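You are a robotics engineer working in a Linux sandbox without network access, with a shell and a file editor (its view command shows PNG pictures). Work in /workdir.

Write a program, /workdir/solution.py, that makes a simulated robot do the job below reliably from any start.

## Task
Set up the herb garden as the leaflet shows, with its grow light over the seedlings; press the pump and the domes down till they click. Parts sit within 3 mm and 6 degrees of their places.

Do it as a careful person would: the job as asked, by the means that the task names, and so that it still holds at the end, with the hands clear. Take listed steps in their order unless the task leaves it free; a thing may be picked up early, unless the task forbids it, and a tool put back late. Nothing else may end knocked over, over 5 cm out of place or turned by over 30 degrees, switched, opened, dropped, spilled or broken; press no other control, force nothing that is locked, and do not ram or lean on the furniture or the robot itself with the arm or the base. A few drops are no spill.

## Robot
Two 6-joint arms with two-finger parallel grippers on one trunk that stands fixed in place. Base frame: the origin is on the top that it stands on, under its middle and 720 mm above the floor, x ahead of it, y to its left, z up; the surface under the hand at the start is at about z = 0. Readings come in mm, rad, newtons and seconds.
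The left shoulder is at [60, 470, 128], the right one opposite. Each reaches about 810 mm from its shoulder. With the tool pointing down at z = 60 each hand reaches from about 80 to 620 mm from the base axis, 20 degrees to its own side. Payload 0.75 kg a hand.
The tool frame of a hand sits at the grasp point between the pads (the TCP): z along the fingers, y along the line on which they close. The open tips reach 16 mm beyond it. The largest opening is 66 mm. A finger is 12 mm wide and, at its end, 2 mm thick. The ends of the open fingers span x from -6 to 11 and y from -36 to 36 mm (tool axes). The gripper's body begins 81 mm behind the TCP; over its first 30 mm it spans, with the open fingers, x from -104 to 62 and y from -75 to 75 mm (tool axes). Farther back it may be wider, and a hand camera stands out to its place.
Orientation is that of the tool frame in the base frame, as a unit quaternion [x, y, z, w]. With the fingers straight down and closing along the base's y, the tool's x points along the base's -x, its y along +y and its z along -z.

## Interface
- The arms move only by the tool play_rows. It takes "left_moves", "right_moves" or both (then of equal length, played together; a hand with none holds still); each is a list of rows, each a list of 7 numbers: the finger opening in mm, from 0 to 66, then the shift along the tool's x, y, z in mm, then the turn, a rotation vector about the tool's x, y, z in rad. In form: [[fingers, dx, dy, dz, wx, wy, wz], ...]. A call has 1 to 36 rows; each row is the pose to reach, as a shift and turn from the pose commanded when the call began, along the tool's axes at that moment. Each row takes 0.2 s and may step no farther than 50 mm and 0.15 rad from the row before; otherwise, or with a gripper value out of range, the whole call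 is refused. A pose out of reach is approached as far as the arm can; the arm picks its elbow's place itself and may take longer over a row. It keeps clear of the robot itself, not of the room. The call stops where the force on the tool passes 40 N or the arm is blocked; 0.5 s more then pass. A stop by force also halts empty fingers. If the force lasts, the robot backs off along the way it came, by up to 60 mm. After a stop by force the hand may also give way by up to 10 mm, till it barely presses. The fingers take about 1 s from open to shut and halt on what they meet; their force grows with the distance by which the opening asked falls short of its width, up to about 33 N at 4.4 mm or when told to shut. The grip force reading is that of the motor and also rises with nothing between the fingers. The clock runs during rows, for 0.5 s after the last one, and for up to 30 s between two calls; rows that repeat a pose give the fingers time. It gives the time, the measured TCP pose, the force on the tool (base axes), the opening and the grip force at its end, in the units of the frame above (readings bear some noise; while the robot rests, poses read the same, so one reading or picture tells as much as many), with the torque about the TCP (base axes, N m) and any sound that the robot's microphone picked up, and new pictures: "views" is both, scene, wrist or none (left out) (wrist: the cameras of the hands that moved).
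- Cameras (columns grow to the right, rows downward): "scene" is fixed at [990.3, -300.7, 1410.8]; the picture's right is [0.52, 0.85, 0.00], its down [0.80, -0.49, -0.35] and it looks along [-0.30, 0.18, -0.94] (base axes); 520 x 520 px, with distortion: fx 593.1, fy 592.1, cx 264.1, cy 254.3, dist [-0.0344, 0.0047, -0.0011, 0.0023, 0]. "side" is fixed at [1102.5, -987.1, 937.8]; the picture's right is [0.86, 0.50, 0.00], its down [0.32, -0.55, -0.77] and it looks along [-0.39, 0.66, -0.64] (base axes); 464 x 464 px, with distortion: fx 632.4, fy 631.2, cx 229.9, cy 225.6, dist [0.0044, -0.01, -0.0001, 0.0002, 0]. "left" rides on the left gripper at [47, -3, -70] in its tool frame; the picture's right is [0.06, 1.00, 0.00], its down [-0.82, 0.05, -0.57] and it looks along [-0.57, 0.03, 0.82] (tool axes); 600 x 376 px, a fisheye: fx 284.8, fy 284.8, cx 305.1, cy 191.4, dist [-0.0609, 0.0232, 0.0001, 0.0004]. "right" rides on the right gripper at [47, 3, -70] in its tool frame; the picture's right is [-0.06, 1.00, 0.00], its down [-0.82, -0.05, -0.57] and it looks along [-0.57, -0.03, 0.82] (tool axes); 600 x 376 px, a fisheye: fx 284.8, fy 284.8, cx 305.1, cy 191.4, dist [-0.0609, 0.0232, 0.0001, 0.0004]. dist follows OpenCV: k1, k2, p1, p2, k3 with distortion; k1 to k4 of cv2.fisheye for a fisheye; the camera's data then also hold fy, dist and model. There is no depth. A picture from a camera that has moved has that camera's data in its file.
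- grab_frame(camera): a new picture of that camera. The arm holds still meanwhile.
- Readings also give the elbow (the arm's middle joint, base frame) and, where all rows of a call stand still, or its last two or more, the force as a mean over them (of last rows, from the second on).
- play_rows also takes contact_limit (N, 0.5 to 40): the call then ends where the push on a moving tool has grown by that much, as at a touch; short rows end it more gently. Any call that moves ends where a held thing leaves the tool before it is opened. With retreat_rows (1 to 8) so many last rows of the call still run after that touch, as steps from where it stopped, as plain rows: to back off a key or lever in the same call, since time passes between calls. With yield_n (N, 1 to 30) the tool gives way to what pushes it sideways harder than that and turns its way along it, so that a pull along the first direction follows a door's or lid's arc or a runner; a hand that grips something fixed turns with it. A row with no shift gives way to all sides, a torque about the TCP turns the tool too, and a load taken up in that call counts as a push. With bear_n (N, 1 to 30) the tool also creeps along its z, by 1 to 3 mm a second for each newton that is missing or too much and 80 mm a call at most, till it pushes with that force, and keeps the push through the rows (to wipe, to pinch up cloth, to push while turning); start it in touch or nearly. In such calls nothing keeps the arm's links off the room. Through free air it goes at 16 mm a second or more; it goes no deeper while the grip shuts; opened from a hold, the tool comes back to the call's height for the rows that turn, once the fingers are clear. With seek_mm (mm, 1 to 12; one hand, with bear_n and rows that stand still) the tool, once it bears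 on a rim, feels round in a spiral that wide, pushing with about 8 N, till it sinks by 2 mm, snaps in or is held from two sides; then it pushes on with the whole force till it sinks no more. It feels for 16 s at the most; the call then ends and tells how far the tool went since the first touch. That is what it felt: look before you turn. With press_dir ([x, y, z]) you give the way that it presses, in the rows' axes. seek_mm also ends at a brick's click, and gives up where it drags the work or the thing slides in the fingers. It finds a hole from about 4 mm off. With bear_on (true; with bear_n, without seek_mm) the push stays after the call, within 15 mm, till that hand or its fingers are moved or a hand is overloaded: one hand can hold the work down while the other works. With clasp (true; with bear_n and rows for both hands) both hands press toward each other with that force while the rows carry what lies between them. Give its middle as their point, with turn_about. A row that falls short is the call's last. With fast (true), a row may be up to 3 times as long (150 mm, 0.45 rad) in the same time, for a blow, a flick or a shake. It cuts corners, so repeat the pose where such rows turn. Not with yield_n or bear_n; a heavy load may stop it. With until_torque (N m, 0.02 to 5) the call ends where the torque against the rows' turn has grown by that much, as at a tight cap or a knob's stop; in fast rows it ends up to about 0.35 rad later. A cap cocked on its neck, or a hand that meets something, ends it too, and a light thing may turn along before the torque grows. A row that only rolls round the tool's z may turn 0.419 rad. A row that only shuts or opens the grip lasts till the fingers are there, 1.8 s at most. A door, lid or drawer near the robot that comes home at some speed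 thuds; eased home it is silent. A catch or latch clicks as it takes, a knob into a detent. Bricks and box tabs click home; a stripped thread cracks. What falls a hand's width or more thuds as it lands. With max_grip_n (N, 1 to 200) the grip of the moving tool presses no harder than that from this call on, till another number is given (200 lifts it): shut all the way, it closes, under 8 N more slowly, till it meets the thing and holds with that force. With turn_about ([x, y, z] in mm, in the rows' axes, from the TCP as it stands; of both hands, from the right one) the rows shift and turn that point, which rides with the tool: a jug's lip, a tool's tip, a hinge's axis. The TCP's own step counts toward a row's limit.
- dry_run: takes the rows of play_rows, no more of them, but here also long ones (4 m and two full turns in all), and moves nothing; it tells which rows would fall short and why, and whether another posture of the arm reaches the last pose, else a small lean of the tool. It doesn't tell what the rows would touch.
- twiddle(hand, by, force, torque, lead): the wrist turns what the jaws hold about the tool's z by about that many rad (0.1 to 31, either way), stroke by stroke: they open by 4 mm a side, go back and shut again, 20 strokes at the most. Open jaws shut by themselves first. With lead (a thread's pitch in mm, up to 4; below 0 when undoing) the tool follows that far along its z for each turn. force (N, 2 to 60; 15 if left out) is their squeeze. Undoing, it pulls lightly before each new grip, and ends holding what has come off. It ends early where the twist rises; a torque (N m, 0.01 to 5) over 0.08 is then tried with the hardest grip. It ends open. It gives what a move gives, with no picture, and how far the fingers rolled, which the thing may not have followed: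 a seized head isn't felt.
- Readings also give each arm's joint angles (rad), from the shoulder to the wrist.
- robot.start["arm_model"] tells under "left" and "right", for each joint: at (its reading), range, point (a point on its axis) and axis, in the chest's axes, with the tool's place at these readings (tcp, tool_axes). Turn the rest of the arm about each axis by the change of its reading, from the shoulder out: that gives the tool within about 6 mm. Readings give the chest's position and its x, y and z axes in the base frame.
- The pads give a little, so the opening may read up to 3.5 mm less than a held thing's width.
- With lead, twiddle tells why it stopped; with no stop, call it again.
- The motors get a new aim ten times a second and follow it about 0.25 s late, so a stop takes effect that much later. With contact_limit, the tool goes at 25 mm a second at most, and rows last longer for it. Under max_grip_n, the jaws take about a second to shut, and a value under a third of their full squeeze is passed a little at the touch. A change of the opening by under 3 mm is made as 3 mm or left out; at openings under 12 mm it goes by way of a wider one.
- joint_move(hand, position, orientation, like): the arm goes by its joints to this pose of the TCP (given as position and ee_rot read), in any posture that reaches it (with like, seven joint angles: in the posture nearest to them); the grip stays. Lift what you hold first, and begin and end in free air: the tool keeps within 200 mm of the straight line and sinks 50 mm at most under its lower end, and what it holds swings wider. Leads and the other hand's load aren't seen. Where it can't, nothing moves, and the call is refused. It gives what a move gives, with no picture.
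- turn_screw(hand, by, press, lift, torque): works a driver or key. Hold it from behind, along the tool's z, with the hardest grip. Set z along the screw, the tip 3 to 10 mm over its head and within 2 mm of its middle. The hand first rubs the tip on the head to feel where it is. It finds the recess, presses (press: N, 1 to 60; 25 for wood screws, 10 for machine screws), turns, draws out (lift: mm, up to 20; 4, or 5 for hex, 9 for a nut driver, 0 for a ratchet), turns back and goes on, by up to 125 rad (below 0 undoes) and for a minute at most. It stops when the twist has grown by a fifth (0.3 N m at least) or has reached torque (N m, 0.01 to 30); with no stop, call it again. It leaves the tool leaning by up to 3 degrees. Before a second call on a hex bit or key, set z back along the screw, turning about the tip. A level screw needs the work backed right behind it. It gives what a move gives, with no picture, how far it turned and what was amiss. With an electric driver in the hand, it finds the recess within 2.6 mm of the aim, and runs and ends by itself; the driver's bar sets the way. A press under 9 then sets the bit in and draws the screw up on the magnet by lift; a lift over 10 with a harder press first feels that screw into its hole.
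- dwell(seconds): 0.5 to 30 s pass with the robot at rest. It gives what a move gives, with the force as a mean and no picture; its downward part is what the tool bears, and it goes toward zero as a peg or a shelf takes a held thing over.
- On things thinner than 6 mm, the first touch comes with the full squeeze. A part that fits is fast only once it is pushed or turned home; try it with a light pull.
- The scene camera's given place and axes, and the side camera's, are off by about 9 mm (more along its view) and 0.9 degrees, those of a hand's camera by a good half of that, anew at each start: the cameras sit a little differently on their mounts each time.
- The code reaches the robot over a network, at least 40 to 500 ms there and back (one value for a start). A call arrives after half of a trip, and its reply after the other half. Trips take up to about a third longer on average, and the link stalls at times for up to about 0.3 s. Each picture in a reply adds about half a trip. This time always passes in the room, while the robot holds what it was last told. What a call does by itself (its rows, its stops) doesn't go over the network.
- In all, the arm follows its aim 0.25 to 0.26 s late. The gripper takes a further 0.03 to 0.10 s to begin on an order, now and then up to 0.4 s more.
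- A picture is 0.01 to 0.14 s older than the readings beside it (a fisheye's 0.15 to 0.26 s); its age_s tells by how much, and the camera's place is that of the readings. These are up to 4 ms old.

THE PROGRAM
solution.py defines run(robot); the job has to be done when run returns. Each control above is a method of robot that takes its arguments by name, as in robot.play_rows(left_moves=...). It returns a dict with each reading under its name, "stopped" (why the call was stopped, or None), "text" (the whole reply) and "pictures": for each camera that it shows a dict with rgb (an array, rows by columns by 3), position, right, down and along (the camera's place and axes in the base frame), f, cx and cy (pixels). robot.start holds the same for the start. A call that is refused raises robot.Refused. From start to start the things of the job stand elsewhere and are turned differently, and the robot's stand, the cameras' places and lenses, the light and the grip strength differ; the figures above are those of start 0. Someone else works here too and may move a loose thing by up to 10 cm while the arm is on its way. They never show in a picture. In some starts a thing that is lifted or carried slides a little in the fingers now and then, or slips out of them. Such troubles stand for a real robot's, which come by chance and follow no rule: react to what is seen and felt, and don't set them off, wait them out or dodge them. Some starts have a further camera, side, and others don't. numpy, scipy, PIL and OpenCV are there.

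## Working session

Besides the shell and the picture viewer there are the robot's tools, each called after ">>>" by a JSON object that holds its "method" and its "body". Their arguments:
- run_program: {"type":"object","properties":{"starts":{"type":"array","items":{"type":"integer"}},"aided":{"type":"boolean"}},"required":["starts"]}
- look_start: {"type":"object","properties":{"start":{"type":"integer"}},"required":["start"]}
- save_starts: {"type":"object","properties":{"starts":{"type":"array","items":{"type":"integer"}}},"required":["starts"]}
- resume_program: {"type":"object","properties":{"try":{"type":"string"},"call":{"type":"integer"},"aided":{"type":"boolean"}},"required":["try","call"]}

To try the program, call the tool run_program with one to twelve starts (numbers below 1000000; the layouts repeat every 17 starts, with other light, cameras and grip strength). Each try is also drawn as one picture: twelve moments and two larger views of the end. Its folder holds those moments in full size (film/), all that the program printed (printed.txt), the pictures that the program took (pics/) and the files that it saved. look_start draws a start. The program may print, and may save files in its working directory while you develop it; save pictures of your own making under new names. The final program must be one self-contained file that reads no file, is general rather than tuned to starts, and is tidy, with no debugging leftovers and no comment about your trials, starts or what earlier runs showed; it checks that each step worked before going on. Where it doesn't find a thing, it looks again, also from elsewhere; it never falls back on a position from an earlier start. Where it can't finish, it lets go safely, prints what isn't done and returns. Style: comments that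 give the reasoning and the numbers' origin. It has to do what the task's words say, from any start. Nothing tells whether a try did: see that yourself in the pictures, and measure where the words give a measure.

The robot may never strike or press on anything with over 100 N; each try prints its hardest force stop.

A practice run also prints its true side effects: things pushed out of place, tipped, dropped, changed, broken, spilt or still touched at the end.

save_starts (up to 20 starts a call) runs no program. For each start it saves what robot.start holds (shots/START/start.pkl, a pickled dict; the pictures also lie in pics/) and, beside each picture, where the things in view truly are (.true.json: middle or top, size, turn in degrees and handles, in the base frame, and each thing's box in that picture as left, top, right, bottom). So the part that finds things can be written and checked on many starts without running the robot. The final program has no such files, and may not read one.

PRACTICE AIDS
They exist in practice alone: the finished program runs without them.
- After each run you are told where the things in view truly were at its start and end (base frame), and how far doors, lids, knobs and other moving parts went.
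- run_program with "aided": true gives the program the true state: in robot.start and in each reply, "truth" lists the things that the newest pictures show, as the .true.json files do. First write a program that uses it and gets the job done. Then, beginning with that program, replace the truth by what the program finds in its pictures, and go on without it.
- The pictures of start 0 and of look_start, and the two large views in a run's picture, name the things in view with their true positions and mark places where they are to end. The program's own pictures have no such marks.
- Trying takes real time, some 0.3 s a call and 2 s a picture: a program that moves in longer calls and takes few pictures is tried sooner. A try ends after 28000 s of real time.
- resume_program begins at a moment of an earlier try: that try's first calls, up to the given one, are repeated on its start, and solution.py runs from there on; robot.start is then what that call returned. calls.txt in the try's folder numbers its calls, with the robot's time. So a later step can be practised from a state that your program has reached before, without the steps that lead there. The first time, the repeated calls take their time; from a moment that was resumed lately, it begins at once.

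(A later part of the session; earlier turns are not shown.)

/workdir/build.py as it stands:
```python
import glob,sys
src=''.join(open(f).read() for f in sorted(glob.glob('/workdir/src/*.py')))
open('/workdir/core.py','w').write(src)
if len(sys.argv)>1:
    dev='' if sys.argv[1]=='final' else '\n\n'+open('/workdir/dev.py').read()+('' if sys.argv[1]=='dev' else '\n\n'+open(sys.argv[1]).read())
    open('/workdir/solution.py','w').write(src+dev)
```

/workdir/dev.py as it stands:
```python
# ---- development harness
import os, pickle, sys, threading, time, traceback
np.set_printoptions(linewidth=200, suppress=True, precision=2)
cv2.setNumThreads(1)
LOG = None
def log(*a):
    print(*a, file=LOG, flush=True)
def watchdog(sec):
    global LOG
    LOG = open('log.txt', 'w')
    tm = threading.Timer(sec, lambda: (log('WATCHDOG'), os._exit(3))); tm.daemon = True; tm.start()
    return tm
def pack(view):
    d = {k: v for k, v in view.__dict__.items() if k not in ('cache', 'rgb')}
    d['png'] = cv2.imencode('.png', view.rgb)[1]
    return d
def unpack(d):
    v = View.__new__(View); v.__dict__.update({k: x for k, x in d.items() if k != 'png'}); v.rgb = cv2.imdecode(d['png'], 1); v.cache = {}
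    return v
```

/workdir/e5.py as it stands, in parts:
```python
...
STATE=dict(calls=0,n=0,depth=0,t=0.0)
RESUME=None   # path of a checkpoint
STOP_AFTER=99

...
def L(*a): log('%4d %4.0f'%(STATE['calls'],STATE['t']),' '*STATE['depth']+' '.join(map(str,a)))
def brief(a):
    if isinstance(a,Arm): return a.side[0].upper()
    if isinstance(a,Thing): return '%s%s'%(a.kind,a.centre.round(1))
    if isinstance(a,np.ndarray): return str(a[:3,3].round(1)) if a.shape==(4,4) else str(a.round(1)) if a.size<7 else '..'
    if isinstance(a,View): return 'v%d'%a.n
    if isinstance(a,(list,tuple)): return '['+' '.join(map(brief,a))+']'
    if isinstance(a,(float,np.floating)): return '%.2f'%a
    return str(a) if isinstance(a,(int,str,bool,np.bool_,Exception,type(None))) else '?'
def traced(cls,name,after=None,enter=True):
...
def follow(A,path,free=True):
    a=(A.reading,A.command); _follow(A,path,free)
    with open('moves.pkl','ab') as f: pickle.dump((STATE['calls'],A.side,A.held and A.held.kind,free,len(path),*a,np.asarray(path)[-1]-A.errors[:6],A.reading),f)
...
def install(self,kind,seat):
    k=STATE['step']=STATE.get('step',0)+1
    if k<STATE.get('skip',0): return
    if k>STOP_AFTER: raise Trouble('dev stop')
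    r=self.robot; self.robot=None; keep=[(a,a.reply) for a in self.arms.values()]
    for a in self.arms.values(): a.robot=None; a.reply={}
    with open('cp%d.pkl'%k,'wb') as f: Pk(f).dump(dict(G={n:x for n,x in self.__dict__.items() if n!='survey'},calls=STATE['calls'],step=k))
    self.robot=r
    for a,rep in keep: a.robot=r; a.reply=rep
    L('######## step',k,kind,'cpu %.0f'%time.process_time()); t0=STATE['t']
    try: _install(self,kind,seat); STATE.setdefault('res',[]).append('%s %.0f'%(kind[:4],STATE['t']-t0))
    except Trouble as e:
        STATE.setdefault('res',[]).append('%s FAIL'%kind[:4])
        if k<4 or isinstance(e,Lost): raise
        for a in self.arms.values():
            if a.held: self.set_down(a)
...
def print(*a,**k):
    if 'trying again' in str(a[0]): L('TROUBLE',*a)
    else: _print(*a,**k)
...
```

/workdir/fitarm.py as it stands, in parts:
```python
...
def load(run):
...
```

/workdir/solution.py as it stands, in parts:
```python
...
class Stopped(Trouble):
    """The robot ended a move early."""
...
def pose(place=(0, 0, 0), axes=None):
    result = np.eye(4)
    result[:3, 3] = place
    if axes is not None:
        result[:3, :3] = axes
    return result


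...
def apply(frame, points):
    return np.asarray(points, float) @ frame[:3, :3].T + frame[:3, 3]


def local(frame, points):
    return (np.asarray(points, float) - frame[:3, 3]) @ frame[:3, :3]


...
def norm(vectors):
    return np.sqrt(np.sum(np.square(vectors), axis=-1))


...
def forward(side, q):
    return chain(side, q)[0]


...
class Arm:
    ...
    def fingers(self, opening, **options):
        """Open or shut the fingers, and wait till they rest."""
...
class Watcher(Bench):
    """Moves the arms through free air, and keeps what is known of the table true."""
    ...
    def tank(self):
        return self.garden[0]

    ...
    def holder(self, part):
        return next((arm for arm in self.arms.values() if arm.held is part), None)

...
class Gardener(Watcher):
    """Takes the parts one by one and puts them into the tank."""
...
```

```bash
cd /workdir; cat e6.py; sed -n 120,200p e5.py; grep -n "search dome\|!!\|########" runs/016_start105/log.txt | tail -40 | cut -c1-170
```

```text
import copy, json, re
STATE=dict(calls=0,n=0,depth=0,t=0.0)
RESUME='/workdir/runs/014_start4/cp6.pkl'   # path of a checkpoint
STOP_AFTER=12
TRIES=6
LENIENT=()
class Spy:
    def __init__(s,robot): s.r=robot; s.start=robot.start; s.Refused=robot.Refused; s.truth={}
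    def _done(s,rep):
        STATE['calls']+=1; STATE['t']=rep.get('time_s',STATE['t'])
        if rep.get('truth'): s.truth=rep['truth']
        return rep
    def grab_frame(s,**k): return s._done(s.r.grab_frame(**k))
    def play_rows(s,**k):
        rep=s._done(s.r.play_rows(**k))
        extra=[l for l in rep['text'].split('\n') if not re.match(r'(time_s|left_|right_|chest|(left|right) joints allow)',l) and l.strip() and 'stops so far' not in l]
        if extra or rep['stopped']: L('  REPLY',rep['stopped'],extra)
        return rep
def L(*a): log('%4d %4.0f'%(STATE['calls'],STATE['t']),' '*STATE['depth']+' '.join(map(str,a)))
def brief(a):
    if isinstance(a,Arm): return a.side[0].upper()
    if isinstance(a,Thing): return '%s%s'%(a.kind,a.centre.round(1))
    if isinstance(a,np.ndarray): return str(a[:3,3].round(1)) if a.shape==(4,4) else str(a.round(1)) if a.size<7 else '..'
    if isinstance(a,View): return 'v%d'%a.n
    if isinstance(a,(list,tuple)): return '['+' '.join(map(brief,a))+']'
    if isinstance(a,(float,np.floating)): return '%.2f'%a
    return str(a) if isinstance(a,(int,str,bool,np.bool_,Exception,type(None))) else '?'
def traced(cls,name,after=None,enter=True):
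    f=getattr(cls,name)
    def g(self,*a,**k):
        if enter: L(name,*map(brief,a))
        STATE['depth']+=1
        try: r=f(self,*a,**k)
        except Exception as e: L('!!',name,repr(e)); raise
        finally: STATE['depth']-=1
        if after: L('='+name,after(self,r,*a))
        return r
    setattr(cls,name,g)
def light_view(v):
    d={k:x for k,x in v.__dict__.items() if k not in('cache','rgb','cover')}
    d['cover']=[(c.kind,c.pose,getattr(c.shape,'key',None),id(c.original)) for c in v.cover]
    return d
_hs=hand_shape
def hand_shape(o,whole=True):
    s=_hs(o,whole); s.key=(o,whole); return s
_fit=fit
def fit(freedoms,views,scenery,reaches,slack=0.7):
    things=list({t:0 for f in freedoms for t in f.things}); before={t:t.pose for t in things+scenery}
    r=_fit(freedoms,views,scenery,reaches,slack)
    if STATE.get('quiet'): return r
    STATE['n']+=1
    with open('fits.pkl','ab') as f:
        pickle.dump(dict(n=STATE['n'],calls=STATE['calls'],views=[light_view(v) for v in views],things={id(t):(t.kind,p,t.pose) for t,p in before.items()},scenery=[id(t) for t in scenery],
            freedoms=[([id(t) for t in fr.things],fr.pivot,fr.spread) for fr in freedoms],reaches=reaches,slack=slack,cams=r,truth=STATE['spy'].truth),f)
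    heads=list({fr.things[0]:0 for fr in freedoms})
    L('fit#%d'%STATE['n'],[v.n for v in views],' | '.join('%s %.2f%s d%s r%s'%(t.kind,t.support,np.round(t.supports,1),(t.centre-apply(before[t],t.middle)).round(1),(twist_to(before[t],t.pose)[:3]/DEG).round(1)) for t in heads))
    return r
_search=search
def search(kind,volume,scenery,last=None):
    STATE['quiet']=True
    try: t=_search(kind,volume,scenery,last)
    finally: STATE['quiet']=False
    L('search',kind,t and '%s %.2f up %.2f'%(t.centre.round(),t.support,t.pose[2,2])); return t
_look=Watcher.look
def look(self,arm):
    v=_look(self,arm); v.n=STATE['calls']; os.makedirs('v',exist_ok=True); cv2.imwrite('v/%d.png'%v.n,v.rgb[...,::-1]); return v
Watcher.look=look
def off(G,part,seat):
    F=inverse(G.tank.pose@seat)@part.pose
    return 'off %s tilt %s'%(F[:3,3].round(1),(turn_of(F[:3,:3])/DEG).round(1))
def tru(G,kind):
    T=[t for t in (STATE['spy'].truth if STATE.get('spy') else []) if isinstance(t,dict)]
    tank=[t for t in T if 'tank' in t['name']]
    if not tank: return ''
    F=pose(np.r_[tank[0]['centre'][:2],0],rot_z(np.arctan2(G.tank.pose[1,0],G.tank.pose[0,0])))@pose(13.8*X)
    key={'seedling':'basil','light':'grow light'}.get(kind,kind)
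    return 'TRUE '+' '.join('%s z%s t%s'%(local(F,t['centre'])[:2].round(),t['foot_top_z'],t['tilt']) for t in T if key in t['name'] and (np.abs(local(F,t['centre'])[:2])<[150,60]).all())
for n in 'survey find_again lift set_down hand_over insert recover draw_tank nudge'.split(): traced(Gardener,n)
traced(Gardener,'grip',lambda G,r,arm,part,g,w:'opening %.1f lean %.0f camup %.1f at %s'%(arm.opening,angle_between(arm.tool[:3,2],-Z)/DEG,arm.tool[2,0],apply(g,CONTACT).round()),False)
traced(Gardener,'plan',lambda G,r,*a:brief(r),False)
traced(Gardener,'watch',lambda G,r,*a:len(r),False)
traced(Gardener,'sight',lambda G,r,arm,seat,*w:off(G,arm.held,seat)+' w %.1f slip %s'%(arm.opening,(arm.tool[:3,:3]@(arm.in_hand-arm.gripped)[:3,3]).round(1)),False)
traced(Gardener,'enter',None)
traced(Gardener,'press_home',lambda G,r,arm,seat,*a:'%s h %.1f'%(r,G.height(arm,seat)),False)
traced(Gardener,'reached',lambda G,r,*a:'%.1f'%r,False)
traced(Gardener,'sits',lambda G,r,part:'%s %s %s'%(r,off(G,part,G.seats[part]),tru(G,part.kind)),False)
_straight=Arm.straight
def straight(A,goal,step=12,free=True):
    _straight(A,goal,step,free)
    if step==4: L('tap',(A.tool[:3,3]-goal[:3,3]).round(1))
Arm.straight=straight
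traced(Arm,'lower',lambda A,r,goal,st:'%s %s'%(r,(A.tool[:3,3]-goal[:3,3]).round(1)),False)
traced(Arm,'push',lambda A,r,q,p,f:'%s %s F%s'%(f[2],(A.tool[:3,3]).round(1),A.reply[A.side+'_ft_force']),False)
_follow=Arm.follow
def follow(A,path,free=True):
    a=(A.reading,A.command); _follow(A,path,free)
    with open('moves.pkl','ab') as f: pickle.dump((STATE['calls'],A.side,A.held and A.held.kind,free,len(path),*a,np.asarray(path)[-1]-A.errors[:6],A.reading),f)
Arm.follow=follow
SEED=int(re.findall(r'start(\d+)',os.getcwd())[0]) if 'start' in os.getcwd() else 0
RNG=np.random.default_rng(SEED)
DROPS={int(k):RNG.choice(['wall','wall','wall','top','seat']) for k in RNG.choice([1,2,4,5,6,7,8,9,10,11,12],4,replace=False)}
_f2=Arm.follow
def follow2(A,path,free=True):
    G=STATE.get('G'); how=DROPS.get(STATE.get('step'))
    if how and A.held and G and not G.stop and not STATE.get('skip'):
        P=np.array([local(G.tank.pose,apply(forward(A.side,q)@A.in_hand,A.held.middle)) for q in path]); go=None
        if how=='seat':
            if norm((A.held.pose-G.target(A.held.kind,STATE['seat']))[:3,3]-(MOUTHS[A.held.kind][0]+6)*Z)<9: go=0
        elif (np.abs(P[-1,:2])<[125,45]).all():
            if how=='wall':
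                r=(A.held.high-A.held.low)[:2].max()/2
                to=apply(G.tank.pose,[RNG.uniform(-70,70),np.sign(-G.tank.pose[0,1])*(62+r),60+RNG.uniform(0,40)])
                for up in (0,30,60):
                    try: how2=DROPS.pop(STATE['step'],None); G.go(A,joints_for(A.side,shifted(forward(A.side,path[-1]),to+up*Z-apply(G.tank.pose,P[-1])))); go=0; break
                    except Trouble: pass
                else: G.go(A,path[-1]); return
            else: _f2(A,path,free); go=0
        if go is not None:
            DROPS.pop(STATE['step'],None); L('FORCED DROP',how,A.held); STATE.setdefault('res',[]).append('DROP '+how)
            asked=A.asked; A.fingers(66); A.fingers(asked); raise Stopped('dev drop')
    _f2(A,path,free)
Arm.follow=follow2
_fa=Gardener.find_again
def fa(G,t):
    STATE['lost']=t; _fa(G,t)
Gardener.find_again=fa
_install=Gardener.install
def install(self,kind,seat):
    k=STATE['step']=STATE.get('step',0)+1
    STATE.update(G=self,seat=seat)
    if k<STATE.get('skip',0): return
    if STATE.get('skip') and k>6: raise Trouble('dev stop')
    if k>STOP_AFTER: raise Trouble('dev stop')
    r=self.robot; self.robot=None; keep=[(a,a.reply) for a in self.arms.values()]
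    for a in self.arms.values(): a.robot=None; a.reply={}
    with open('cp%d.pkl'%k,'wb') as f: Pk(f).dump(dict(G={n:x for n,x in self.__dict__.items() if n!='survey'},calls=STATE['calls'],step=k))
    self.robot=r
    for a,rep in keep: a.robot=r; a.reply=rep
    L('######## step',k,kind,'cpu %.0f'%time.process_time()); t0=STATE['t']
    try: _install(self,kind,seat); STATE.setdefault('res',[]).append('%s %.0f'%(kind[:4],STATE['t']-t0))
    except Trouble as e:
        STATE.setdefault('res',[]).append('%s FAIL'%kind[:4])
        L('FAILED',e)
        if k<4 and not isinstance(e,Lost) or k==3: raise
        if isinstance(e,Lost): self.things=[t for t in self.things if t is not STATE.get('lost')]
        for a in self.arms.values():
            if a.held: self.set_down(a)
Gardener.install=install
_sits=Gardener.sits
Gardener.sits=lambda G,part:_sits(G,part) or (part.kind in LENIENT and norm(part.centre-apply(G.tank.pose@G.seats[part],part.middle))<9)
_print=print
def print(*a,**k):
    if 'trying again' in str(a[0]): L('TROUBLE',*a)
    else: _print(*a,**k)
class Pk(pickle.Pickler):
    def reducer_override(s,o): return (eval,(o.__name__,)) if isinstance(o,type) and o.__name__ in('Thing','Shape','Arm','View') else NotImplemented
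def run(robot):
    tm=watchdog(5400); spy=STATE['spy']=Spy(robot)
    try:
        if RESUME and robot.start['time_s']>5:
            C=pickle.load(open(RESUME,'rb')); G=Gardener.__new__(Gardener); G.__dict__.update(C['G']); G.robot=spy
            for t in G.things:
                if t.kind in SHAPES: t.shape=SHAPES[t.kind]
            for a in G.arms.values(): a.robot=spy
            G.__dict__.setdefault('tried',[]); G.__dict__.setdefault('first_place',G.tank.centre)
            STATE.update(calls=C['calls'],skip=C['step']); G.survey=lambda:None
        else: G=Gardener(spy)
        G.work(); G.withdraw(); print('DONE',G.undone())
    except Exception as e:
        log(traceback.format_exc()); print('END',repr(e)[:100])
    L('cpu',time.process_time()); print(STATE.get('res'))
    tm.cancel()
def print(*a,**k):
    if 'trying again' in str(a[0]): L('TROUBLE',*a)
    else: _print(*a,**k)
class Pk(pickle.Pickler):
    def reducer_override(s,o): return (eval,(o.__name__,)) if isinstance(o,type) and o.__name__ in('Thing','Shape','Arm','View') else NotImplemented
def run(robot):
    tm=watchdog(5400); spy=STATE['spy']=Spy(robot)
    try:
        if RESUME and robot.start['time_s']>5:
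            C=pickle.load(open(RESUME,'rb')); G=Gardener.__new__(Gardener); G.__dict__.update(C['G']); G.robot=spy
            for t in G.things:
                if t.kind in SHAPES: t.shape=SHAPES[t.kind]
            for a in G.arms.values(): a.robot=spy; a.note(robot.start); a.command=a.reading-sag(a.reading); a.asked=a.opening
            G.__dict__.setdefault('tried',[]); G.__dict__.setdefault('first_place',G.tank.centre)
            STATE.update(calls=C['calls'],skip=C['step']); G.survey=lambda:None
        else: G=Gardener(spy)
        G.work(); G.withdraw(); print('DONE',G.undone())
    except Exception as e:
        log(traceback.format_exc()); print('END',repr(e)[:100])
    L('cpu',time.process_time()); print(STATE.get('res'))
    tm.cancel()
_sits3=Gardener.sits
def sits3(G,part):
    L('FINAL',part.kind,(local(G.tank.pose,part.centre)-G.seats[part][:3,3])[:2].round(1)); return _sits3(G,part)
Gardener.sits=sits3
13:  68  152  search dome [453. 368.  38.] 0.70 up 1.00
17:  68  152 ######## step 1 float cpu 17
56: 147  305 ######## step 2 pump cpu 21
104: 228  440 ######## step 3 deck cpu 26
165: 317  605 ######## step 4 pot cpu 34
183: 367  713  !! insert Stopped('dev drop')
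217: 446  859 ######## step 5 pot cpu 45
239: 488  944 ######## step 6 pot cpu 50
267: 558 1107 ######## step 7 seedling cpu 60
280: 578 1154  !! insert Stopped('dev drop')
315: 608 1216   !! sight Trouble('the tank has moved')
316: 608 1216  !! insert Trouble('the tank has moved')
362: 670 1366  !! insert Trouble('the tank was not where it had been')
434: 729 1484 ######## step 8 seedling cpu 75
496: 785 1595 ######## step 9 seedling cpu 83
542: 821 1664 ######## step 10 dome cpu 88
616: 871 1748 ######## step 11 dome cpu 92
639: 889 1788  !! insert Stopped('dev drop')
650: 900 1815   search dome [277.  -9.  40.] 0.40 up 0.98
672: 920 1854  !! lift Trouble('the dome has slipped out')
683: 931 1877   search dome [324. -69.  26.] 0.53 up -0.30
690: 936 1891   !! grip Trouble('the dome lies otherwise than it seemed')
691: 936 1891  !! lift Trouble('the dome lies otherwise than it seemed')
710: 951 1926   !! grip Trouble('the fingers missed the dome')
711: 951 1926  !! lift Trouble('the fingers missed the dome')
730: 966 1960   !! grip Trouble('the fingers missed the dome')
731: 966 1960  !! lift Trouble('the fingers missed the dome')
751: 982 1992   !! grip Trouble('the fingers missed the dome')
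752: 982 1992  !! lift Trouble('the fingers missed the dome')
755: 982 1992 ######## step 12 dome cpu 111
773: 998 2028   !! grip Trouble('the fingers missed the dome')
774: 998 2028  !! lift Trouble('the fingers missed the dome')
796:1016 2067   !! grip Trouble('the fingers missed the dome')
797:1016 2067  !! lift Trouble('the fingers missed the dome')
817:1032 2105   !! grip Trouble('the fingers missed the dome')
818:1032 2105  !! lift Trouble('the fingers missed the dome')
878:1082 2215  !! insert Stopped('dev drop')
888:1092 2235   search dome [277.  -2.  25.] 0.64 up -0.47
938:1128 2298   !! enter Trouble("something is in the hand's way")
940:1129 2300  !! insert Trouble("something is in the hand's way")
```

```bash
cd /workdir && python3 - <<'EOF'
s=open('e5.py').read()
s=s.replace("STOP_AFTER=99","STOP_AFTER=12")
s=s.replace("        if k<4 or isinstance(e,Lost): raise\n","        L('FAILED',e)\n        if k<10: raise\n        if isinstance(e,Lost) or 1: self.things=[t for t in self.things if t is not STATE.get('dropped') or t in self.garden or self.holder(t)]\n")
s+='''
SEED=int(re.findall(r'start(\\d+)',os.getcwd())[0]) if 'start' in os.getcwd() else 0
RNG=np.random.default_rng(SEED)
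DROPS={10:1,11:1,12:1}
_bring=Gardener.bring
def bring(G,A,goal):
    if A.held.kind!='dome' or not DROPS.pop(STATE['step'],0): return _bring(G,A,goal)
    rows=[]; f=A.follow; keep=(A.reading,A.held.pose)
    def fake(path,free=True): rows.extend(path); A.reading=path[-1]-A.errors[:6]
    A.follow=fake
    try: _bring(G,A,goal)
    finally: del A.follow; A.reading,A.held.pose=keep
    P=np.array([apply(forward(A.side,q)@A.in_hand,A.held.middle) for q in rows]); d=np.r_[0,np.cumsum(norm(np.diff(P,axis=0)))]
    k=int(np.clip(np.searchsorted(d,RNG.uniform(.15,1)*d[-1]),1,len(rows)-1))
    # the fingers open in the course of the move
    r=A.robot; pr=r.play_rows; n=max(k-3,0)
    if n: A.follow(rows[:n])
    def play(**kw):
        mv=kw[A.side+'_moves']
        for row in mv[min(k-n,len(mv)-1):]: row[0]=40.
        return pr(**kw)
    r.play_rows=play
    try: A.follow(rows[n:k+4],False)
    finally: del r.play_rows
    STATE['dropped']=A.held; L('FORCED DROP at',P[k].round(),'tank frame',local(G.tank.pose,P[k]).round()*[1,-np.sign(G.tank.pose[0,1]),1],'near +')
    STATE.setdefault('res',[]).append('DROP'); A.fingers(0); raise Stopped('dev drop')
Gardener.bring=bring
def domes():
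    return 'TRUE '+' '.join('%s t%s'%(np.round(t['centre']).astype(int),t['tilt']) for t in STATE['spy'].truth if isinstance(t,dict) and 'dome' in t['name'])
_look3=Watcher.look
def look3(G,arm):
    v=_look3(G,arm)
    if STATE.get('step',0)>=10:
        s=domes()
        if s!=STATE.get('said') and len(s)>6: STATE['said']=s; L(s)
    return v
Watcher.look=look3
traced(Gardener,'refit',lambda G,r,t,*a:'%s %s axis %s'%(r,brief(t),t.pose[:3,2].round(2)),False)
'''
open('e10.py','w').write(s)
EOF
python3 build.py e10.py && python3 -c "
import ast;ast.parse(open('/workdir/solution.py').read())"; python3 -c "
import json;d=json.load(open([f for f in __import__('glob').glob('/workdir/shots/0/pics/*scene*.true.json')][0]));print([t for t in (d if isinstance(d,list) else d.get('things')) if 'dome' in t['name']][:1])"
```

```text
[{'name': 'seedling dome', 'centre': [461.0, 240.0, 39.0], 'size': [55.0, 52.0, 61.0], 'yaw': 89.0, 'tilt': 0, 'foot_top_z': [8.0, 69.0], 'box': [322, 175, 344, 199]}]
```

>>> {"method": "run_program", "body": {"starts": [3000,3001,3002,3003,3004,3005,3006], "aided": true}}

```text
start 3000: the program ran to its end; ended at 1919 s after 983 calls; force stops 0; side effects: none; picture: runs/031_start3000/film.png
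truly, at the start (base frame, mm): herb garden tank middle [469.0, 93.0, 43.0], turned 94.0 degrees; level float middle [573.0, -192.0, 61.0], turned 89.0 degrees; garden deck middle [330.0, -286.0, 23.0], turned -75.0 degrees; net pot middle [570.0, -429.0, 23.0], turned 4.0 degrees; basil seedling middle [646.0, 249.0, 19.0], turned 61.0 degrees; net pot middle [492.0, -216.0, 36.0], turned -91.0 degrees; basil seedling middle [660.0, 435.0, 19.0], turned 91.0 degrees; net pot middle [553.0, -54.0, 23.0], turned 39.0 degrees; basil seedling middle [652.0, 355.0, 19.0], turned -105.0 degrees; grow light middle [464.0, 389.0, 17.0], turned 90.0 degrees; water pump middle [490.0, -302.0, 24.0], turned -57.0 degrees; seedling dome middle [470.0, 342.0, 39.0], turned 90.0 degrees; seedling dome middle [425.0, 416.0, 39.0], turned 90.0 degrees; seedling dome middle [470.0, 490.0, 39.0], turned 90.0 degrees; herb garden leaflet middle [169.0, 108.0, 133.0], turned 92.0 degrees; seedling board middle [475.0, 390.0, 4.0], turned 90.0 degrees
truly, at the end (base frame, mm): herb garden tank middle [468.0, 93.0, 43.0], turned 94.0 degrees; level float middle [494.0, 212.0, 59.0], turned -116.0 degrees; garden deck middle [468.0, 108.0, 87.0], turned 94.0 degrees; net pot middle [467.0, 108.0, 68.0], turned 156.0 degrees; basil seedling middle [471.0, 39.0, 82.0], turned 106.0 degrees; net pot middle [471.0, 40.0, 68.0], turned -137.0 degrees; basil seedling middle [461.0, 176.0, 82.0], turned -51.0 degrees; net pot middle [462.0, 177.0, 68.0], turned 63.0 degrees; basil seedling middle [466.0, 109.0, 82.0], turned -108.0 degrees; grow light middle [464.0, 386.0, 17.0], turned 90.0 degrees; water pump middle [467.0, 107.0, 22.0], turned -86.0 degrees; seedling dome middle [471.0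, 40.0, 114.0], turned 163.0 degrees; seedling dome middle [467.0, 108.0, 114.0], turned -174.0 degrees; seedling dome middle [462.0, 177.0, 114.0], turned -77.0 degrees; herb garden leaflet middle [169.0, 108.0, 133.0], turned 92.0 degrees; seedling board middle [475.0, 390.0, 4.0], turned 90.0 degrees
END Trouble('dev stop')
['floa 152', 'pump 132', 'deck 184', 'pot 144', 'pot 80', 'pot 64', 'seed 121', 'seed 119', 'seed 88', 'DROP', 'dome 332', 'DROP', 'dome 223', 'DROP', 'dome 132']

start 3001: the program ran to its end; ended at 2300 s after 960 calls; force stops 0; side effects: none; picture: runs/031_start3001/film.png
truly, at the start (base frame, mm): herb garden tank middle [462.0, -26.0, 43.0], turned 86.0 degrees; level float middle [561.0, -299.0, 61.0], turned 86.0 degrees; garden deck middle [375.0, -337.0, 26.0], turned 86.0 degrees; net pot middle [623.0, -191.0, 23.0], turned 131.0 degrees; basil seedling middle [564.0, 156.0, 38.0], turned 104.0 degrees; net pot middle [490.0, -395.0, 36.0], turned 71.0 degrees; basil seedling middle [654.0, 303.0, 19.0], turned -82.0 degrees; net pot middle [488.0, -216.0, 36.0], turned -176.0 degrees; basil seedling middle [597.0, 410.0, 46.0], turned -166.0 degrees; grow light middle [462.0, 322.0, 17.0], turned 94.0 degrees; water pump middle [550.0, -475.0, 24.0], turned -21.0 degrees; seedling dome middle [472.0, 275.0, 39.0], turned 94.0 degrees; seedling dome middle [421.0, 346.0, 39.0], turned 94.0 degrees; seedling dome middle [460.0, 423.0, 39.0], turned 94.0 degrees; seedling board middle [473.0, 324.0, 4.0], turned 94.0 degrees; herb garden leaflet middle [173.0, 10.0, 133.0], turned 91.0 degrees
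truly, at the end (base frame, mm): herb garden tank middle [463.0, -26.0, 43.0], turned 87.0 degrees; level float middle [504.0, 89.0, 59.0], turned 51.0 degrees; garden deck middle [464.0, -12.0, 87.0], turned 87.0 degrees; net pot middle [467.0, 56.0, 68.0], turned -54.0 degrees; basil seedling middle [463.0, -12.0, 82.0], turned 86.0 degrees; net pot middle [461.0, -80.0, 68.0], turned 96.0 degrees; basil seedling middle [461.0, -80.0, 82.0], turned -141.0 degrees; net pot middle [463.0, -13.0, 68.0], turned -177.0 degrees; basil seedling middle [466.0, 58.0, 82.0], turned 145.0 degrees; grow light middle [462.0, 322.0, 17.0], turned 94.0 degrees; water pump middle [464.0, -12.0, 22.0], turned 86.0 degrees; seedling dome middle [463.0, -13.0, 114.0], turned -70.0 degrees; seedling dome middle [467.0, 56.0, 114.0], turned -166.0 degrees; seedling dome middle [293.0, -13.0, 24.0], turned -176.0 degrees; herb garden leaflet middle [173.0, 10.0, 133.0], turned 91.0 degrees; seedling board middle [473.0, 324.0, 4.0], turned 94.0 degrees
END Trouble('dev stop')
['floa 110', 'pump 94', 'deck 121', 'pot 162', 'pot 96', 'pot 78', 'seed 161', 'seed 81', 'seed 94', 'DROP', 'dome FAIL', 'DROP', 'dome 246', 'DROP', 'dome 572']

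start 3002: the program ran to its end; ended at 2244 s after 1060 calls; force stops 0; side effects: none; picture: runs/031_start3002/film.png
truly, at the start (base frame, mm): herb garden tank middle [510.0, 67.0, 43.0], turned 95.0 degrees; level float middle [583.0, -190.0, 61.0], turned 90.0 degrees; garden deck middle [340.0, -266.0, 23.0], turned 4.0 degrees; net pot middle [535.0, -425.0, 23.0], turned -2.0 degrees; basil seedling middle [612.0, 292.0, 46.0], turned 170.0 degrees; net pot middle [450.0, -424.0, 23.0], turned -148.0 degrees; basil seedling middle [653.0, 333.0, 19.0], turned 128.0 degrees; net pot middle [471.0, -147.0, 36.0], turned -104.0 degrees; basil seedling middle [621.0, 534.0, 38.0], turned 169.0 degrees; grow light middle [464.0, 389.0, 17.0], turned 90.0 degrees; water pump middle [606.0, -277.0, 24.0], turned -43.0 degrees; seedling dome middle [470.0, 342.0, 39.0], turned 90.0 degrees; seedling dome middle [425.0, 416.0, 39.0], turned 90.0 degrees; seedling dome middle [634.0, 452.0, 35.0], turned -157.0 degrees; herb garden leaflet middle [201.0, 49.0, 133.0], turned 85.0 degrees; seedling board middle [475.0, 390.0, 4.0], turned 90.0 degrees
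truly, at the end (base frame, mm): herb garden tank middle [510.0, 67.0, 43.0], turned 95.0 degrees; level float middle [534.0, 186.0, 59.0], turned 155.0 degrees; garden deck middle [508.0, 81.0, 87.0], turned 95.0 degrees; net pot middle [502.0, 149.0, 68.0], turned -108.0 degrees; basil seedling middle [513.0, 14.0, 82.0], turned 146.0 degrees; net pot middle [507.0, 80.0, 68.0], turned 17.0 degrees; basil seedling middle [507.0, 80.0, 82.0], turned 176.0 degrees; net pot middle [512.0, 14.0, 68.0], turned -157.0 degrees; basil seedling middle [502.0, 148.0, 82.0], turned 125.0 degrees; grow light middle [465.0, 390.0, 17.0], turned 90.0 degrees; water pump middle [509.0, 81.0, 22.0], turned 95.0 degrees; seedling dome middle [507.0, 80.0, 114.0], turned 29.0 degrees; seedling dome middle [512.0, 14.0, 114.0], turned -149.0 degrees; seedling dome middle [502.0, 149.0, 114.0], turned -62.0 degrees; herb garden leaflet middle [200.0, 48.0, 133.0], turned 85.0 degrees; seedling board middle [475.0, 390.0, 4.0], turned 90.0 degrees
END Trouble('dev stop')
['floa 150', 'pump 128', 'deck 188', 'pot 179', 'pot 84', 'pot 68', 'seed 79', 'seed 125', 'seed 72', 'DROP', 'dome 336', 'DROP', 'dome 420', 'DROP', 'dome 259']

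start 3003: the program ran to its end; ended at 1770 s after 895 calls; force stops 0; side effects: none; picture: runs/031_start3003/film.png
truly, at the start (base frame, mm): herb garden tank middle [500.0, 18.0, 43.0], turned 96.0 degrees; level float middle [575.0, -248.0, 61.0], turned 102.0 degrees; garden deck middle [406.0, -335.0, 26.0], turned 102.0 degrees; net pot middle [638.0, -476.0, 23.0], turned -123.0 degrees; basil seedling middle [632.0, 247.0, 38.0], turned 121.0 degrees; net pot middle [562.0, -329.0, 36.0], turned 176.0 degrees; basil seedling middle [543.0, 333.0, 46.0], turned 90.0 degrees; net pot middle [492.0, -232.0, 36.0], turned -118.0 degrees; basil seedling middle [543.0, 405.0, 46.0], turned 90.0 degrees; grow light middle [457.0, 311.0, 17.0], turned 90.0 degrees; water pump middle [562.0, -186.0, 24.0], turned -49.0 degrees; seedling dome middle [623.0, 374.0, 36.0], turned 42.0 degrees; seedling dome middle [418.0, 337.0, 39.0], turned 90.0 degrees; seedling dome middle [463.0, 411.0, 39.0], turned 90.0 degrees; herb garden leaflet middle [163.0, 63.0, 133.0], turned 92.0 degrees; seedling board middle [468.0, 311.0, 4.0], turned 90.0 degrees
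truly, at the end (base frame, mm): herb garden tank middle [500.0, 19.0, 43.0], turned 96.0 degrees; level float middle [521.0, 139.0, 59.0], turned 153.0 degrees; garden deck middle [498.0, 32.0, 87.0], turned 96.0 degrees; net pot middle [491.0, 99.0, 68.0], turned 15.0 degrees; basil seedling middle [505.0, -38.0, 82.0], turned 60.0 degrees; net pot middle [505.0, -36.0, 68.0], turned -162.0 degrees; basil seedling middle [500.0, 31.0, 82.0], turned 64.0 degrees; net pot middle [499.0, 32.0, 68.0], turned -4.0 degrees; basil seedling middle [492.0, 100.0, 82.0], turned 67.0 degrees; grow light middle [457.0, 311.0, 17.0], turned 90.0 degrees; water pump middle [499.0, 33.0, 22.0], turned -84.0 degrees; seedling dome middle [499.0, 32.0, 114.0], turned -10.0 degrees; seedling dome middle [505.0, -36.0, 114.0], turned -26.0 degrees; seedling dome middle [491.0, 99.0, 114.0], turned -101.0 degrees; seedling board middle [468.0, 311.0, 4.0], turned 90.0 degrees; deck board middle [480.0, -320.0, 8.0], turned 102.0 degrees
END Trouble('dev stop')
['floa 142', 'pump 123', 'deck 118', 'pot 60', 'pot 70', 'pot 68', 'seed 84', 'seed 70', 'seed 71', 'DROP', 'dome 264', 'DROP', 'dome 197', 'DROP', 'dome 348']

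start 3004: the program ran to its end; ended at 1821 s after 944 calls; force stops 1, the hardest at 41 N; side effects: none; picture: runs/031_start3004/film.png
truly, at the start (base frame, mm): herb garden tank middle [464.0, -20.0, 43.0], turned 93.0 degrees; level float middle [583.0, -311.0, 61.0], turned 91.0 degrees; garden deck middle [365.0, -469.0, 21.0], turned 94.0 degrees; net pot middle [372.0, -268.0, 36.0], turned 15.0 degrees; basil seedling middle [598.0, 151.0, 46.0], turned -105.0 degrees; net pot middle [464.0, -263.0, 36.0], turned 171.0 degrees; basil seedling middle [659.0, 357.0, 19.0], turned 83.0 degrees; net pot middle [560.0, -233.0, 36.0], turned 110.0 degrees; basil seedling middle [557.0, 368.0, 46.0], turned 85.0 degrees; grow light middle [462.0, 282.0, 17.0], turned 85.0 degrees; water pump middle [596.0, -478.0, 24.0], turned 78.0 degrees; seedling dome middle [464.0, 235.0, 39.0], turned 85.0 degrees; seedling dome middle [426.0, 313.0, 39.0], turned 85.0 degrees; seedling dome middle [624.0, 252.0, 36.0], turned -62.0 degrees; seedling board middle [473.0, 282.0, 4.0], turned 85.0 degrees; deck board middle [476.0, -363.0, 8.0], turned 91.0 degrees
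truly, at the end (base frame, mm): herb garden tank middle [464.0, -20.0, 43.0], turned 93.0 degrees; level float middle [490.0, 99.0, 59.0], turned 80.0 degrees; garden deck middle [462.0, -5.0, 87.0], turned 93.0 degrees; net pot middle [467.0, -73.0, 68.0], turned 37.0 degrees; basil seedling middle [461.0, -3.0, 82.0], turned -134.0 degrees; net pot middle [462.0, -3.0, 68.0], turned 41.0 degrees; basil seedling middle [467.0, -74.0, 82.0], turned -171.0 degrees; net pot middle [459.0, 64.0, 68.0], turned 93.0 degrees; basil seedling middle [459.0, 63.0, 82.0], turned 58.0 degrees; grow light middle [462.0, 282.0, 17.0], turned 84.0 degrees; water pump middle [463.0, -6.0, 22.0], turned 93.0 degrees; seedling dome middle [467.0, -73.0, 114.0], turned 118.0 degrees; seedling dome middle [459.0, 64.0, 114.0], turned 51.0 degrees; seedling dome middle [462.0, -3.0, 114.0], turned -48.0 degrees; seedling board middle [473.0, 282.0, 4.0], turned 84.0 degrees; deck board middle [476.0, -363.0, 8.0], turned 91.0 degrees
END Trouble('dev stop')
['floa 99', 'pump 72', 'deck 182', 'pot 77', 'pot 62', 'pot 66', 'seed 130', 'seed 80', 'seed 64', 'DROP', 'dome 200', 'DROP', 'dome 280', 'DROP', 'dome 364']

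start 3005: the program ran to its end; ended at 2003 s after 1050 calls; force stops 0; side effects: none; picture: runs/031_start3005/film.png
truly, at the start (base frame, mm): herb garden tank middle [497.0, 36.0, 43.0], turned 93.0 degrees; level float middle [602.0, -220.0, 61.0], turned 93.0 degrees; garden deck middle [375.0, -331.0, 23.0], turned -49.0 degrees; net pot middle [582.0, -458.0, 23.0], turned -9.0 degrees; basil seedling middle [660.0, 318.0, 19.0], turned 71.0 degrees; net pot middle [620.0, -149.0, 36.0], turned -30.0 degrees; basil seedling middle [550.0, 362.0, 46.0], turned 90.0 degrees; net pot middle [544.0, -210.0, 36.0], turned -163.0 degrees; basil seedling middle [631.0, 216.0, 38.0], turned -149.0 degrees; grow light middle [464.0, 339.0, 17.0], turned 90.0 degrees; water pump middle [577.0, -312.0, 24.0], turned 117.0 degrees; seedling dome middle [470.0, 292.0, 39.0], turned 90.0 degrees; seedling dome middle [425.0, 366.0, 39.0], turned 90.0 degrees; seedling dome middle [470.0, 440.0, 39.0], turned 90.0 degrees; herb garden leaflet middle [170.0, 94.0, 133.0], turned 94.0 degrees; seedling board middle [475.0, 340.0, 4.0], turned 90.0 degrees
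truly, at the end (base frame, mm): herb garden tank middle [497.0, 37.0, 43.0], turned 93.0 degrees; level float middle [524.0, 155.0, 59.0], turned 156.0 degrees; garden deck middle [496.0, 50.0, 87.0], turned 93.0 degrees; net pot middle [493.0, 117.0, 68.0], turned 90.0 degrees; basil seedling middle [501.0, -20.0, 82.0], turned 36.0 degrees; net pot middle [498.0, 49.0, 68.0], turned -14.0 degrees; basil seedling middle [493.0, 117.0, 82.0], turned 67.0 degrees; net pot middle [500.0, -19.0, 68.0], turned -119.0 degrees; basil seedling middle [498.0, 48.0, 82.0], turned -161.0 degrees; grow light middle [464.0, 339.0, 17.0], turned 90.0 degrees; water pump middle [496.0, 51.0, 22.0], turned 93.0 degrees; seedling dome middle [500.0, -19.0, 114.0], turned -152.0 degrees; seedling dome middle [498.0, 49.0, 114.0], turned -141.0 degrees; seedling dome middle [493.0, 117.0, 114.0], turned 109.0 degrees; seedling board middle [475.0, 340.0, 4.0], turned 90.0 degrees; herb garden leaflet middle [170.0, 94.0, 133.0], turned 94.0 degrees
END Trouble('dev stop')
['floa 142', 'pump 136', 'deck 141', 'pot 82', 'pot 60', 'pot 54', 'seed 124', 'seed 78', 'seed 62', 'DROP', 'dome 408', 'DROP', 'dome 394', 'DROP', 'dome 177']

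start 3006: the program ran to its end; ended at 1657 s after 857 calls; force stops 0; side effects: none; picture: runs/031_start3006/film.png
truly, at the start (base frame, mm): herb garden tank middle [491.0, 68.0, 43.0], turned 92.0 degrees; level float middle [567.0, -209.0, 61.0], turned 95.0 degrees; garden deck middle [323.0, -316.0, 23.0], turned 163.0 degrees; net pot middle [582.0, -369.0, 36.0], turned 34.0 degrees; basil seedling middle [613.0, 279.0, 46.0], turned -146.0 degrees; net pot middle [571.0, -76.0, 23.0], turned -169.0 degrees; basil seedling middle [550.0, 412.0, 46.0], turned 90.0 degrees; net pot middle [474.0, -137.0, 36.0], turned -169.0 degrees; basil seedling middle [550.0, 484.0, 46.0], turned 90.0 degrees; grow light middle [464.0, 389.0, 17.0], turned 90.0 degrees; water pump middle [619.0, -209.0, 20.0], turned 169.0 degrees; seedling dome middle [470.0, 342.0, 39.0], turned 90.0 degrees; seedling dome middle [425.0, 416.0, 39.0], turned 90.0 degrees; seedling dome middle [633.0, 473.0, 35.0], turned -180.0 degrees; seedling board middle [475.0, 390.0, 4.0], turned 90.0 degrees; deck board middle [464.0, -267.0, 8.0], turned 95.0 degrees
truly, at the end (base frame, mm): herb garden tank middle [491.0, 68.0, 43.0], turned 92.0 degrees; level float middle [520.0, 186.0, 59.0], turned -83.0 degrees; garden deck middle [492.0, 82.0, 87.0], turned 92.0 degrees; net pot middle [495.0, 13.0, 68.0], turned -7.0 degrees; basil seedling middle [495.0, 13.0, 82.0], turned -178.0 degrees; net pot middle [489.0, 149.0, 68.0], turned -162.0 degrees; basil seedling middle [492.0, 81.0, 82.0], turned 58.0 degrees; net pot middle [492.0, 81.0, 68.0], turned 119.0 degrees; basil seedling middle [490.0, 150.0, 82.0], turned 41.0 degrees; grow light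 middle [464.0, 390.0, 17.0], turned 90.0 degrees; water pump middle [491.0, 82.0, 22.0], turned -88.0 degrees; seedling dome middle [495.0, 13.0, 114.0], turned -29.0 degrees; seedling dome middle [492.0, 81.0, 114.0], turned 136.0 degrees; seedling dome middle [489.0, 149.0, 114.0], turned -37.0 degrees; herb garden leaflet middle [186.0, 20.0, 133.0], turned 90.0 degrees; seedling board middle [475.0, 390.0, 4.0], turned 90.0 degrees
END Trouble('dev stop')
['floa 163', 'pump 130', 'deck 179', 'pot 117', 'pot 79', 'pot 64', 'seed 82', 'seed 70', 'seed 72', 'DROP', 'dome 152', 'DROP', 'dome 160', 'DROP', 'dome 238']
```

```bash
cd /workdir; for s in 0 1 2 3 4 5 6; do echo "== 300$s"; grep -E "FORCED|search dome|TROUBLE|FAILED|nudge" runs/031_start300$s/log.txt | awk '$1>90' | grep -v "dev drop" | cut -c1-120; done
```

```text
== 3000
 244  504 TROUBLE the tank has moved; trying again
 634 1264  FORCED DROP at [407. 202. 195.] tank frame [ 99.  55. 193.] near +
 646 1285   search dome None
 646 1285   search dome None
 654 1304   search dome None
 654 1304   search dome None
 718 1459   search dome [333. 222.  26.] 0.69 up -0.49
 801 1594  FORCED DROP at [354. 247. 196.] tank frame [147. 104. 194.] near +
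 813 1622   search dome [302. 244.  29.] 0.60 up -0.41
 855 1696 TROUBLE the fingers missed the dome; trying again
 860 1705 TROUBLE the dome lies otherwise than it seemed; trying again
 925 1817  FORCED DROP at [343. 279. 193.] tank frame [180. 113. 190.] near +
 936 1837   search dome [375. 300.  49.] 0.46 up 0.99
== 3001
 543 1218  FORCED DROP at [434. -84. 166.] tank frame [-72.  22. 165.] near +
 563 1270   search dome None
 563 1270   search dome None
 571 1295   search dome None
 571 1295   search dome None
 640 1481   search dome None
 640 1481   search dome None
 640 1481 FAILED can't find the dome again
 659 1534  FORCED DROP at [411. -18. 167.] tank frame [ -7.  49. 167.] near +
 681 1597   search dome [345. -37.  25.] 0.72 up -0.46
 681 1597 TROUBLE the dome doesn't sit in its place; trying again
 757 1789  FORCED DROP at [378.  52. 194.] tank frame [ 62.  86. 194.] near +
 777 1838   search dome None
 777 1838   search dome None
 785 1860   search dome None
 785 1860   search dome None
 852 2050   search dome [ 351. -165.   27.] 0.69 up -0.48
 852 2050 TROUBLE the dome doesn't sit in its place; trying again
 871 2099 TROUBLE the fingers missed the dome; trying again
 917 2212    search dome [334. -82.  24.] 0.71 up -0.47
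 917 2212 TROUBLE the dome was not where it had been; trying again
== 3002
 347  726 TROUBLE the pot was not where it had been; trying again
 621 1270  FORCED DROP at [394. 256. 158.] tank frame [181. 103. 159.] near +
 632 1288   search dome [474. 191.  29.] 0.48 up 0.18
 632 1288 nudge dome[474.4 191.2  29.3]
 648 1340 TROUBLE no way to take a dome; trying again
 648 1340 nudge dome[480.5 196.6  26.5]
 670 1403  !! nudge Trouble("the dome can't be seen well")
 670 1403 TROUBLE the dome can't be seen well; trying again
 670 1403 nudge dome[484.1 197.   26.9]
 690 1459   search dome [422. 122.  24.] 0.75 up -0.53
 690 1459  !! nudge Trouble('the dome was not where it had been')
 690 1459 TROUBLE the dome was not where it had been; trying again
 764 1594  FORCED DROP at [397. 182. 196.] tank frame [108. 104. 198.] near +
 775 1614   search dome [391.  96.  23.] 0.79 up -0.45
 775 1614 nudge dome[391.   96.   23.1]
 797 1669   search dome [361.  90.  25.] 0.74 up -0.02
 797 1669 TROUBLE no way to take a dome; trying again
 812 1710   search dome None
 812 1710   search dome None
 822 1746   search dome None
 822 1746   search dome None
 887 1902   search dome [320. 365.  27.] 0.53 up -0.50
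 944 2015 TROUBLE the dome lies otherwise than it seemed; trying again
 949 2027 TROUBLE the dome lies otherwise than it seemed; trying again
 967 2067  FORCED DROP at [389. 143. 188.] tank frame [ 69. 117. 190.] near +
 978 2088   search dome [364. 237.  29.] 0.47 up -0.14
 983 2101 TROUBLE no free way for the left arm; trying again
 988 2110 TROUBLE no free way for the left arm; trying again
== 3003
 519  995  FORCED DROP at [392. 246. 128.] tank frame [221.  78. 128.] near +
 530 1016   search dome None
 530 1016   search dome None
 539 1043   search dome [287. 152.  28.] 0.56 up -0.59
 577 1124 TROUBLE the dome lies otherwise than it seemed; trying again
 582 1134 TROUBLE the dome lies otherwise than it seemed; trying again
 656 1271  FORCED DROP at [440.  22. 192.] tank frame [ -5.  58. 193.] near +
 676 1315   search dome [349.   8.  23.] 0.73 up -0.48
 676 1315 TROUBLE the dome doesn't sit in its place; trying again
 753 1471  FORCED DROP at [374. 127. 193.] tank frame [105. 110. 194.] near +
 764 1489   search dome None
 764 1489   search dome None
 775 1522   search dome None
 775 1522   search dome None
 840 1671   search dome [ 330. -142.   28.] 0.65 up -0.46
== 3004
 551 1008  FORCED DROP at [420. -84. 164.] tank frame [-74.  49. 165.] near +
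 571 1055   search dome None
 571 1055   search dome None
 579 1073   search dome [337. -72.  26.] 0.63 up -0.04
 579 1073 TROUBLE the dome doesn't sit in its place; trying again
 670 1230  FORCED DROP at [465.  -7. 188.] tank frame [  1.  -1. 190.] near +
 691 1278   search dome None
 691 1278   search dome None
 700 1304   search dome [431. -30.  29.] 0.58 up 0.10
 700 1304 TROUBLE the dome doesn't sit in its place; trying again
 700 1304 nudge dome[431.3 -29.7  29.1]
 721 1362   search dome [296.  22.  30.] 0.54 up 1.00
 721 1362  !! nudge Trouble('the dome was not where it had been')
 721 1362 TROUBLE the dome was not where it had been; trying again
 787 1484  FORCED DROP at [347.  91. 192.] tank frame [105. 111. 194.] near +
 798 1503   search dome None
 798 1503   search dome None
 802 1520 TROUBLE stopped in row 12 (left hand): the force on the tool passed its limit at 41 N (the readings are from a
 817 1551    search dome None
 817 1551    search dome None
 828 1583    search dome None
 828 1583    search dome None
 893 1732    search dome [427. 284.  29.] 0.75 up -0.47
 893 1732 TROUBLE the dome was not where it had been; trying again
== 3005
 576 1054  FORCED DROP at [402. 230. 149.] tank frame [186.  94. 148.] near +
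 587 1072   search dome None
 587 1072   search dome None
 597 1100   search dome None
 597 1100   search dome None
 668 1263   search dome [222. 461.  24.] 0.63 up -0.47
 708 1339 TROUBLE the fingers missed the dome; trying again
 713 1349 TROUBLE the dome lies otherwise than it seemed; trying again
 777 1466  FORCED DROP at [504.  49. 190.] tank frame [  0.   0. 190.] near +
 797 1508   search dome None
 797 1508   search dome None
 806 1530   search dome None
 806 1530   search dome None
 877 1693   search dome [ 450. -106.   29.] 0.58 up -0.25
 877 1693 TROUBLE the dome doesn't sit in its place; trying again
 896 1738 TROUBLE the fingers missed the dome; trying again
 901 1748 TROUBLE the dome lies otherwise than it seemed; trying again
 974 1869  FORCED DROP at [382. 223. 189.] tank frame [181. 115. 189.] near +
 985 1887   search dome None
 985 1887   search dome None
 995 1913   search dome [493. 323.  31.] 0.66 up -0.48
== 3006
 574 1141  FORCED DROP at [430. 278. 133.] tank frame [199.  60. 130.] near +
 585 1160   search dome [534. 247.  33.] 0.75 up 0.09
 661 1295  FORCED DROP at [385. 222. 197.] tank frame [145. 108. 194.] near +
 672 1317   search dome [333. 136.  27.] 0.64 up -0.25
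 682 1343 TROUBLE the dome lies otherwise than it seemed; trying again
 751 1470  FORCED DROP at [382. 183. 195.] tank frame [106. 111. 192.] near +
 762 1489   search dome [406. 149.  28.] 0.77 up -0.44
```

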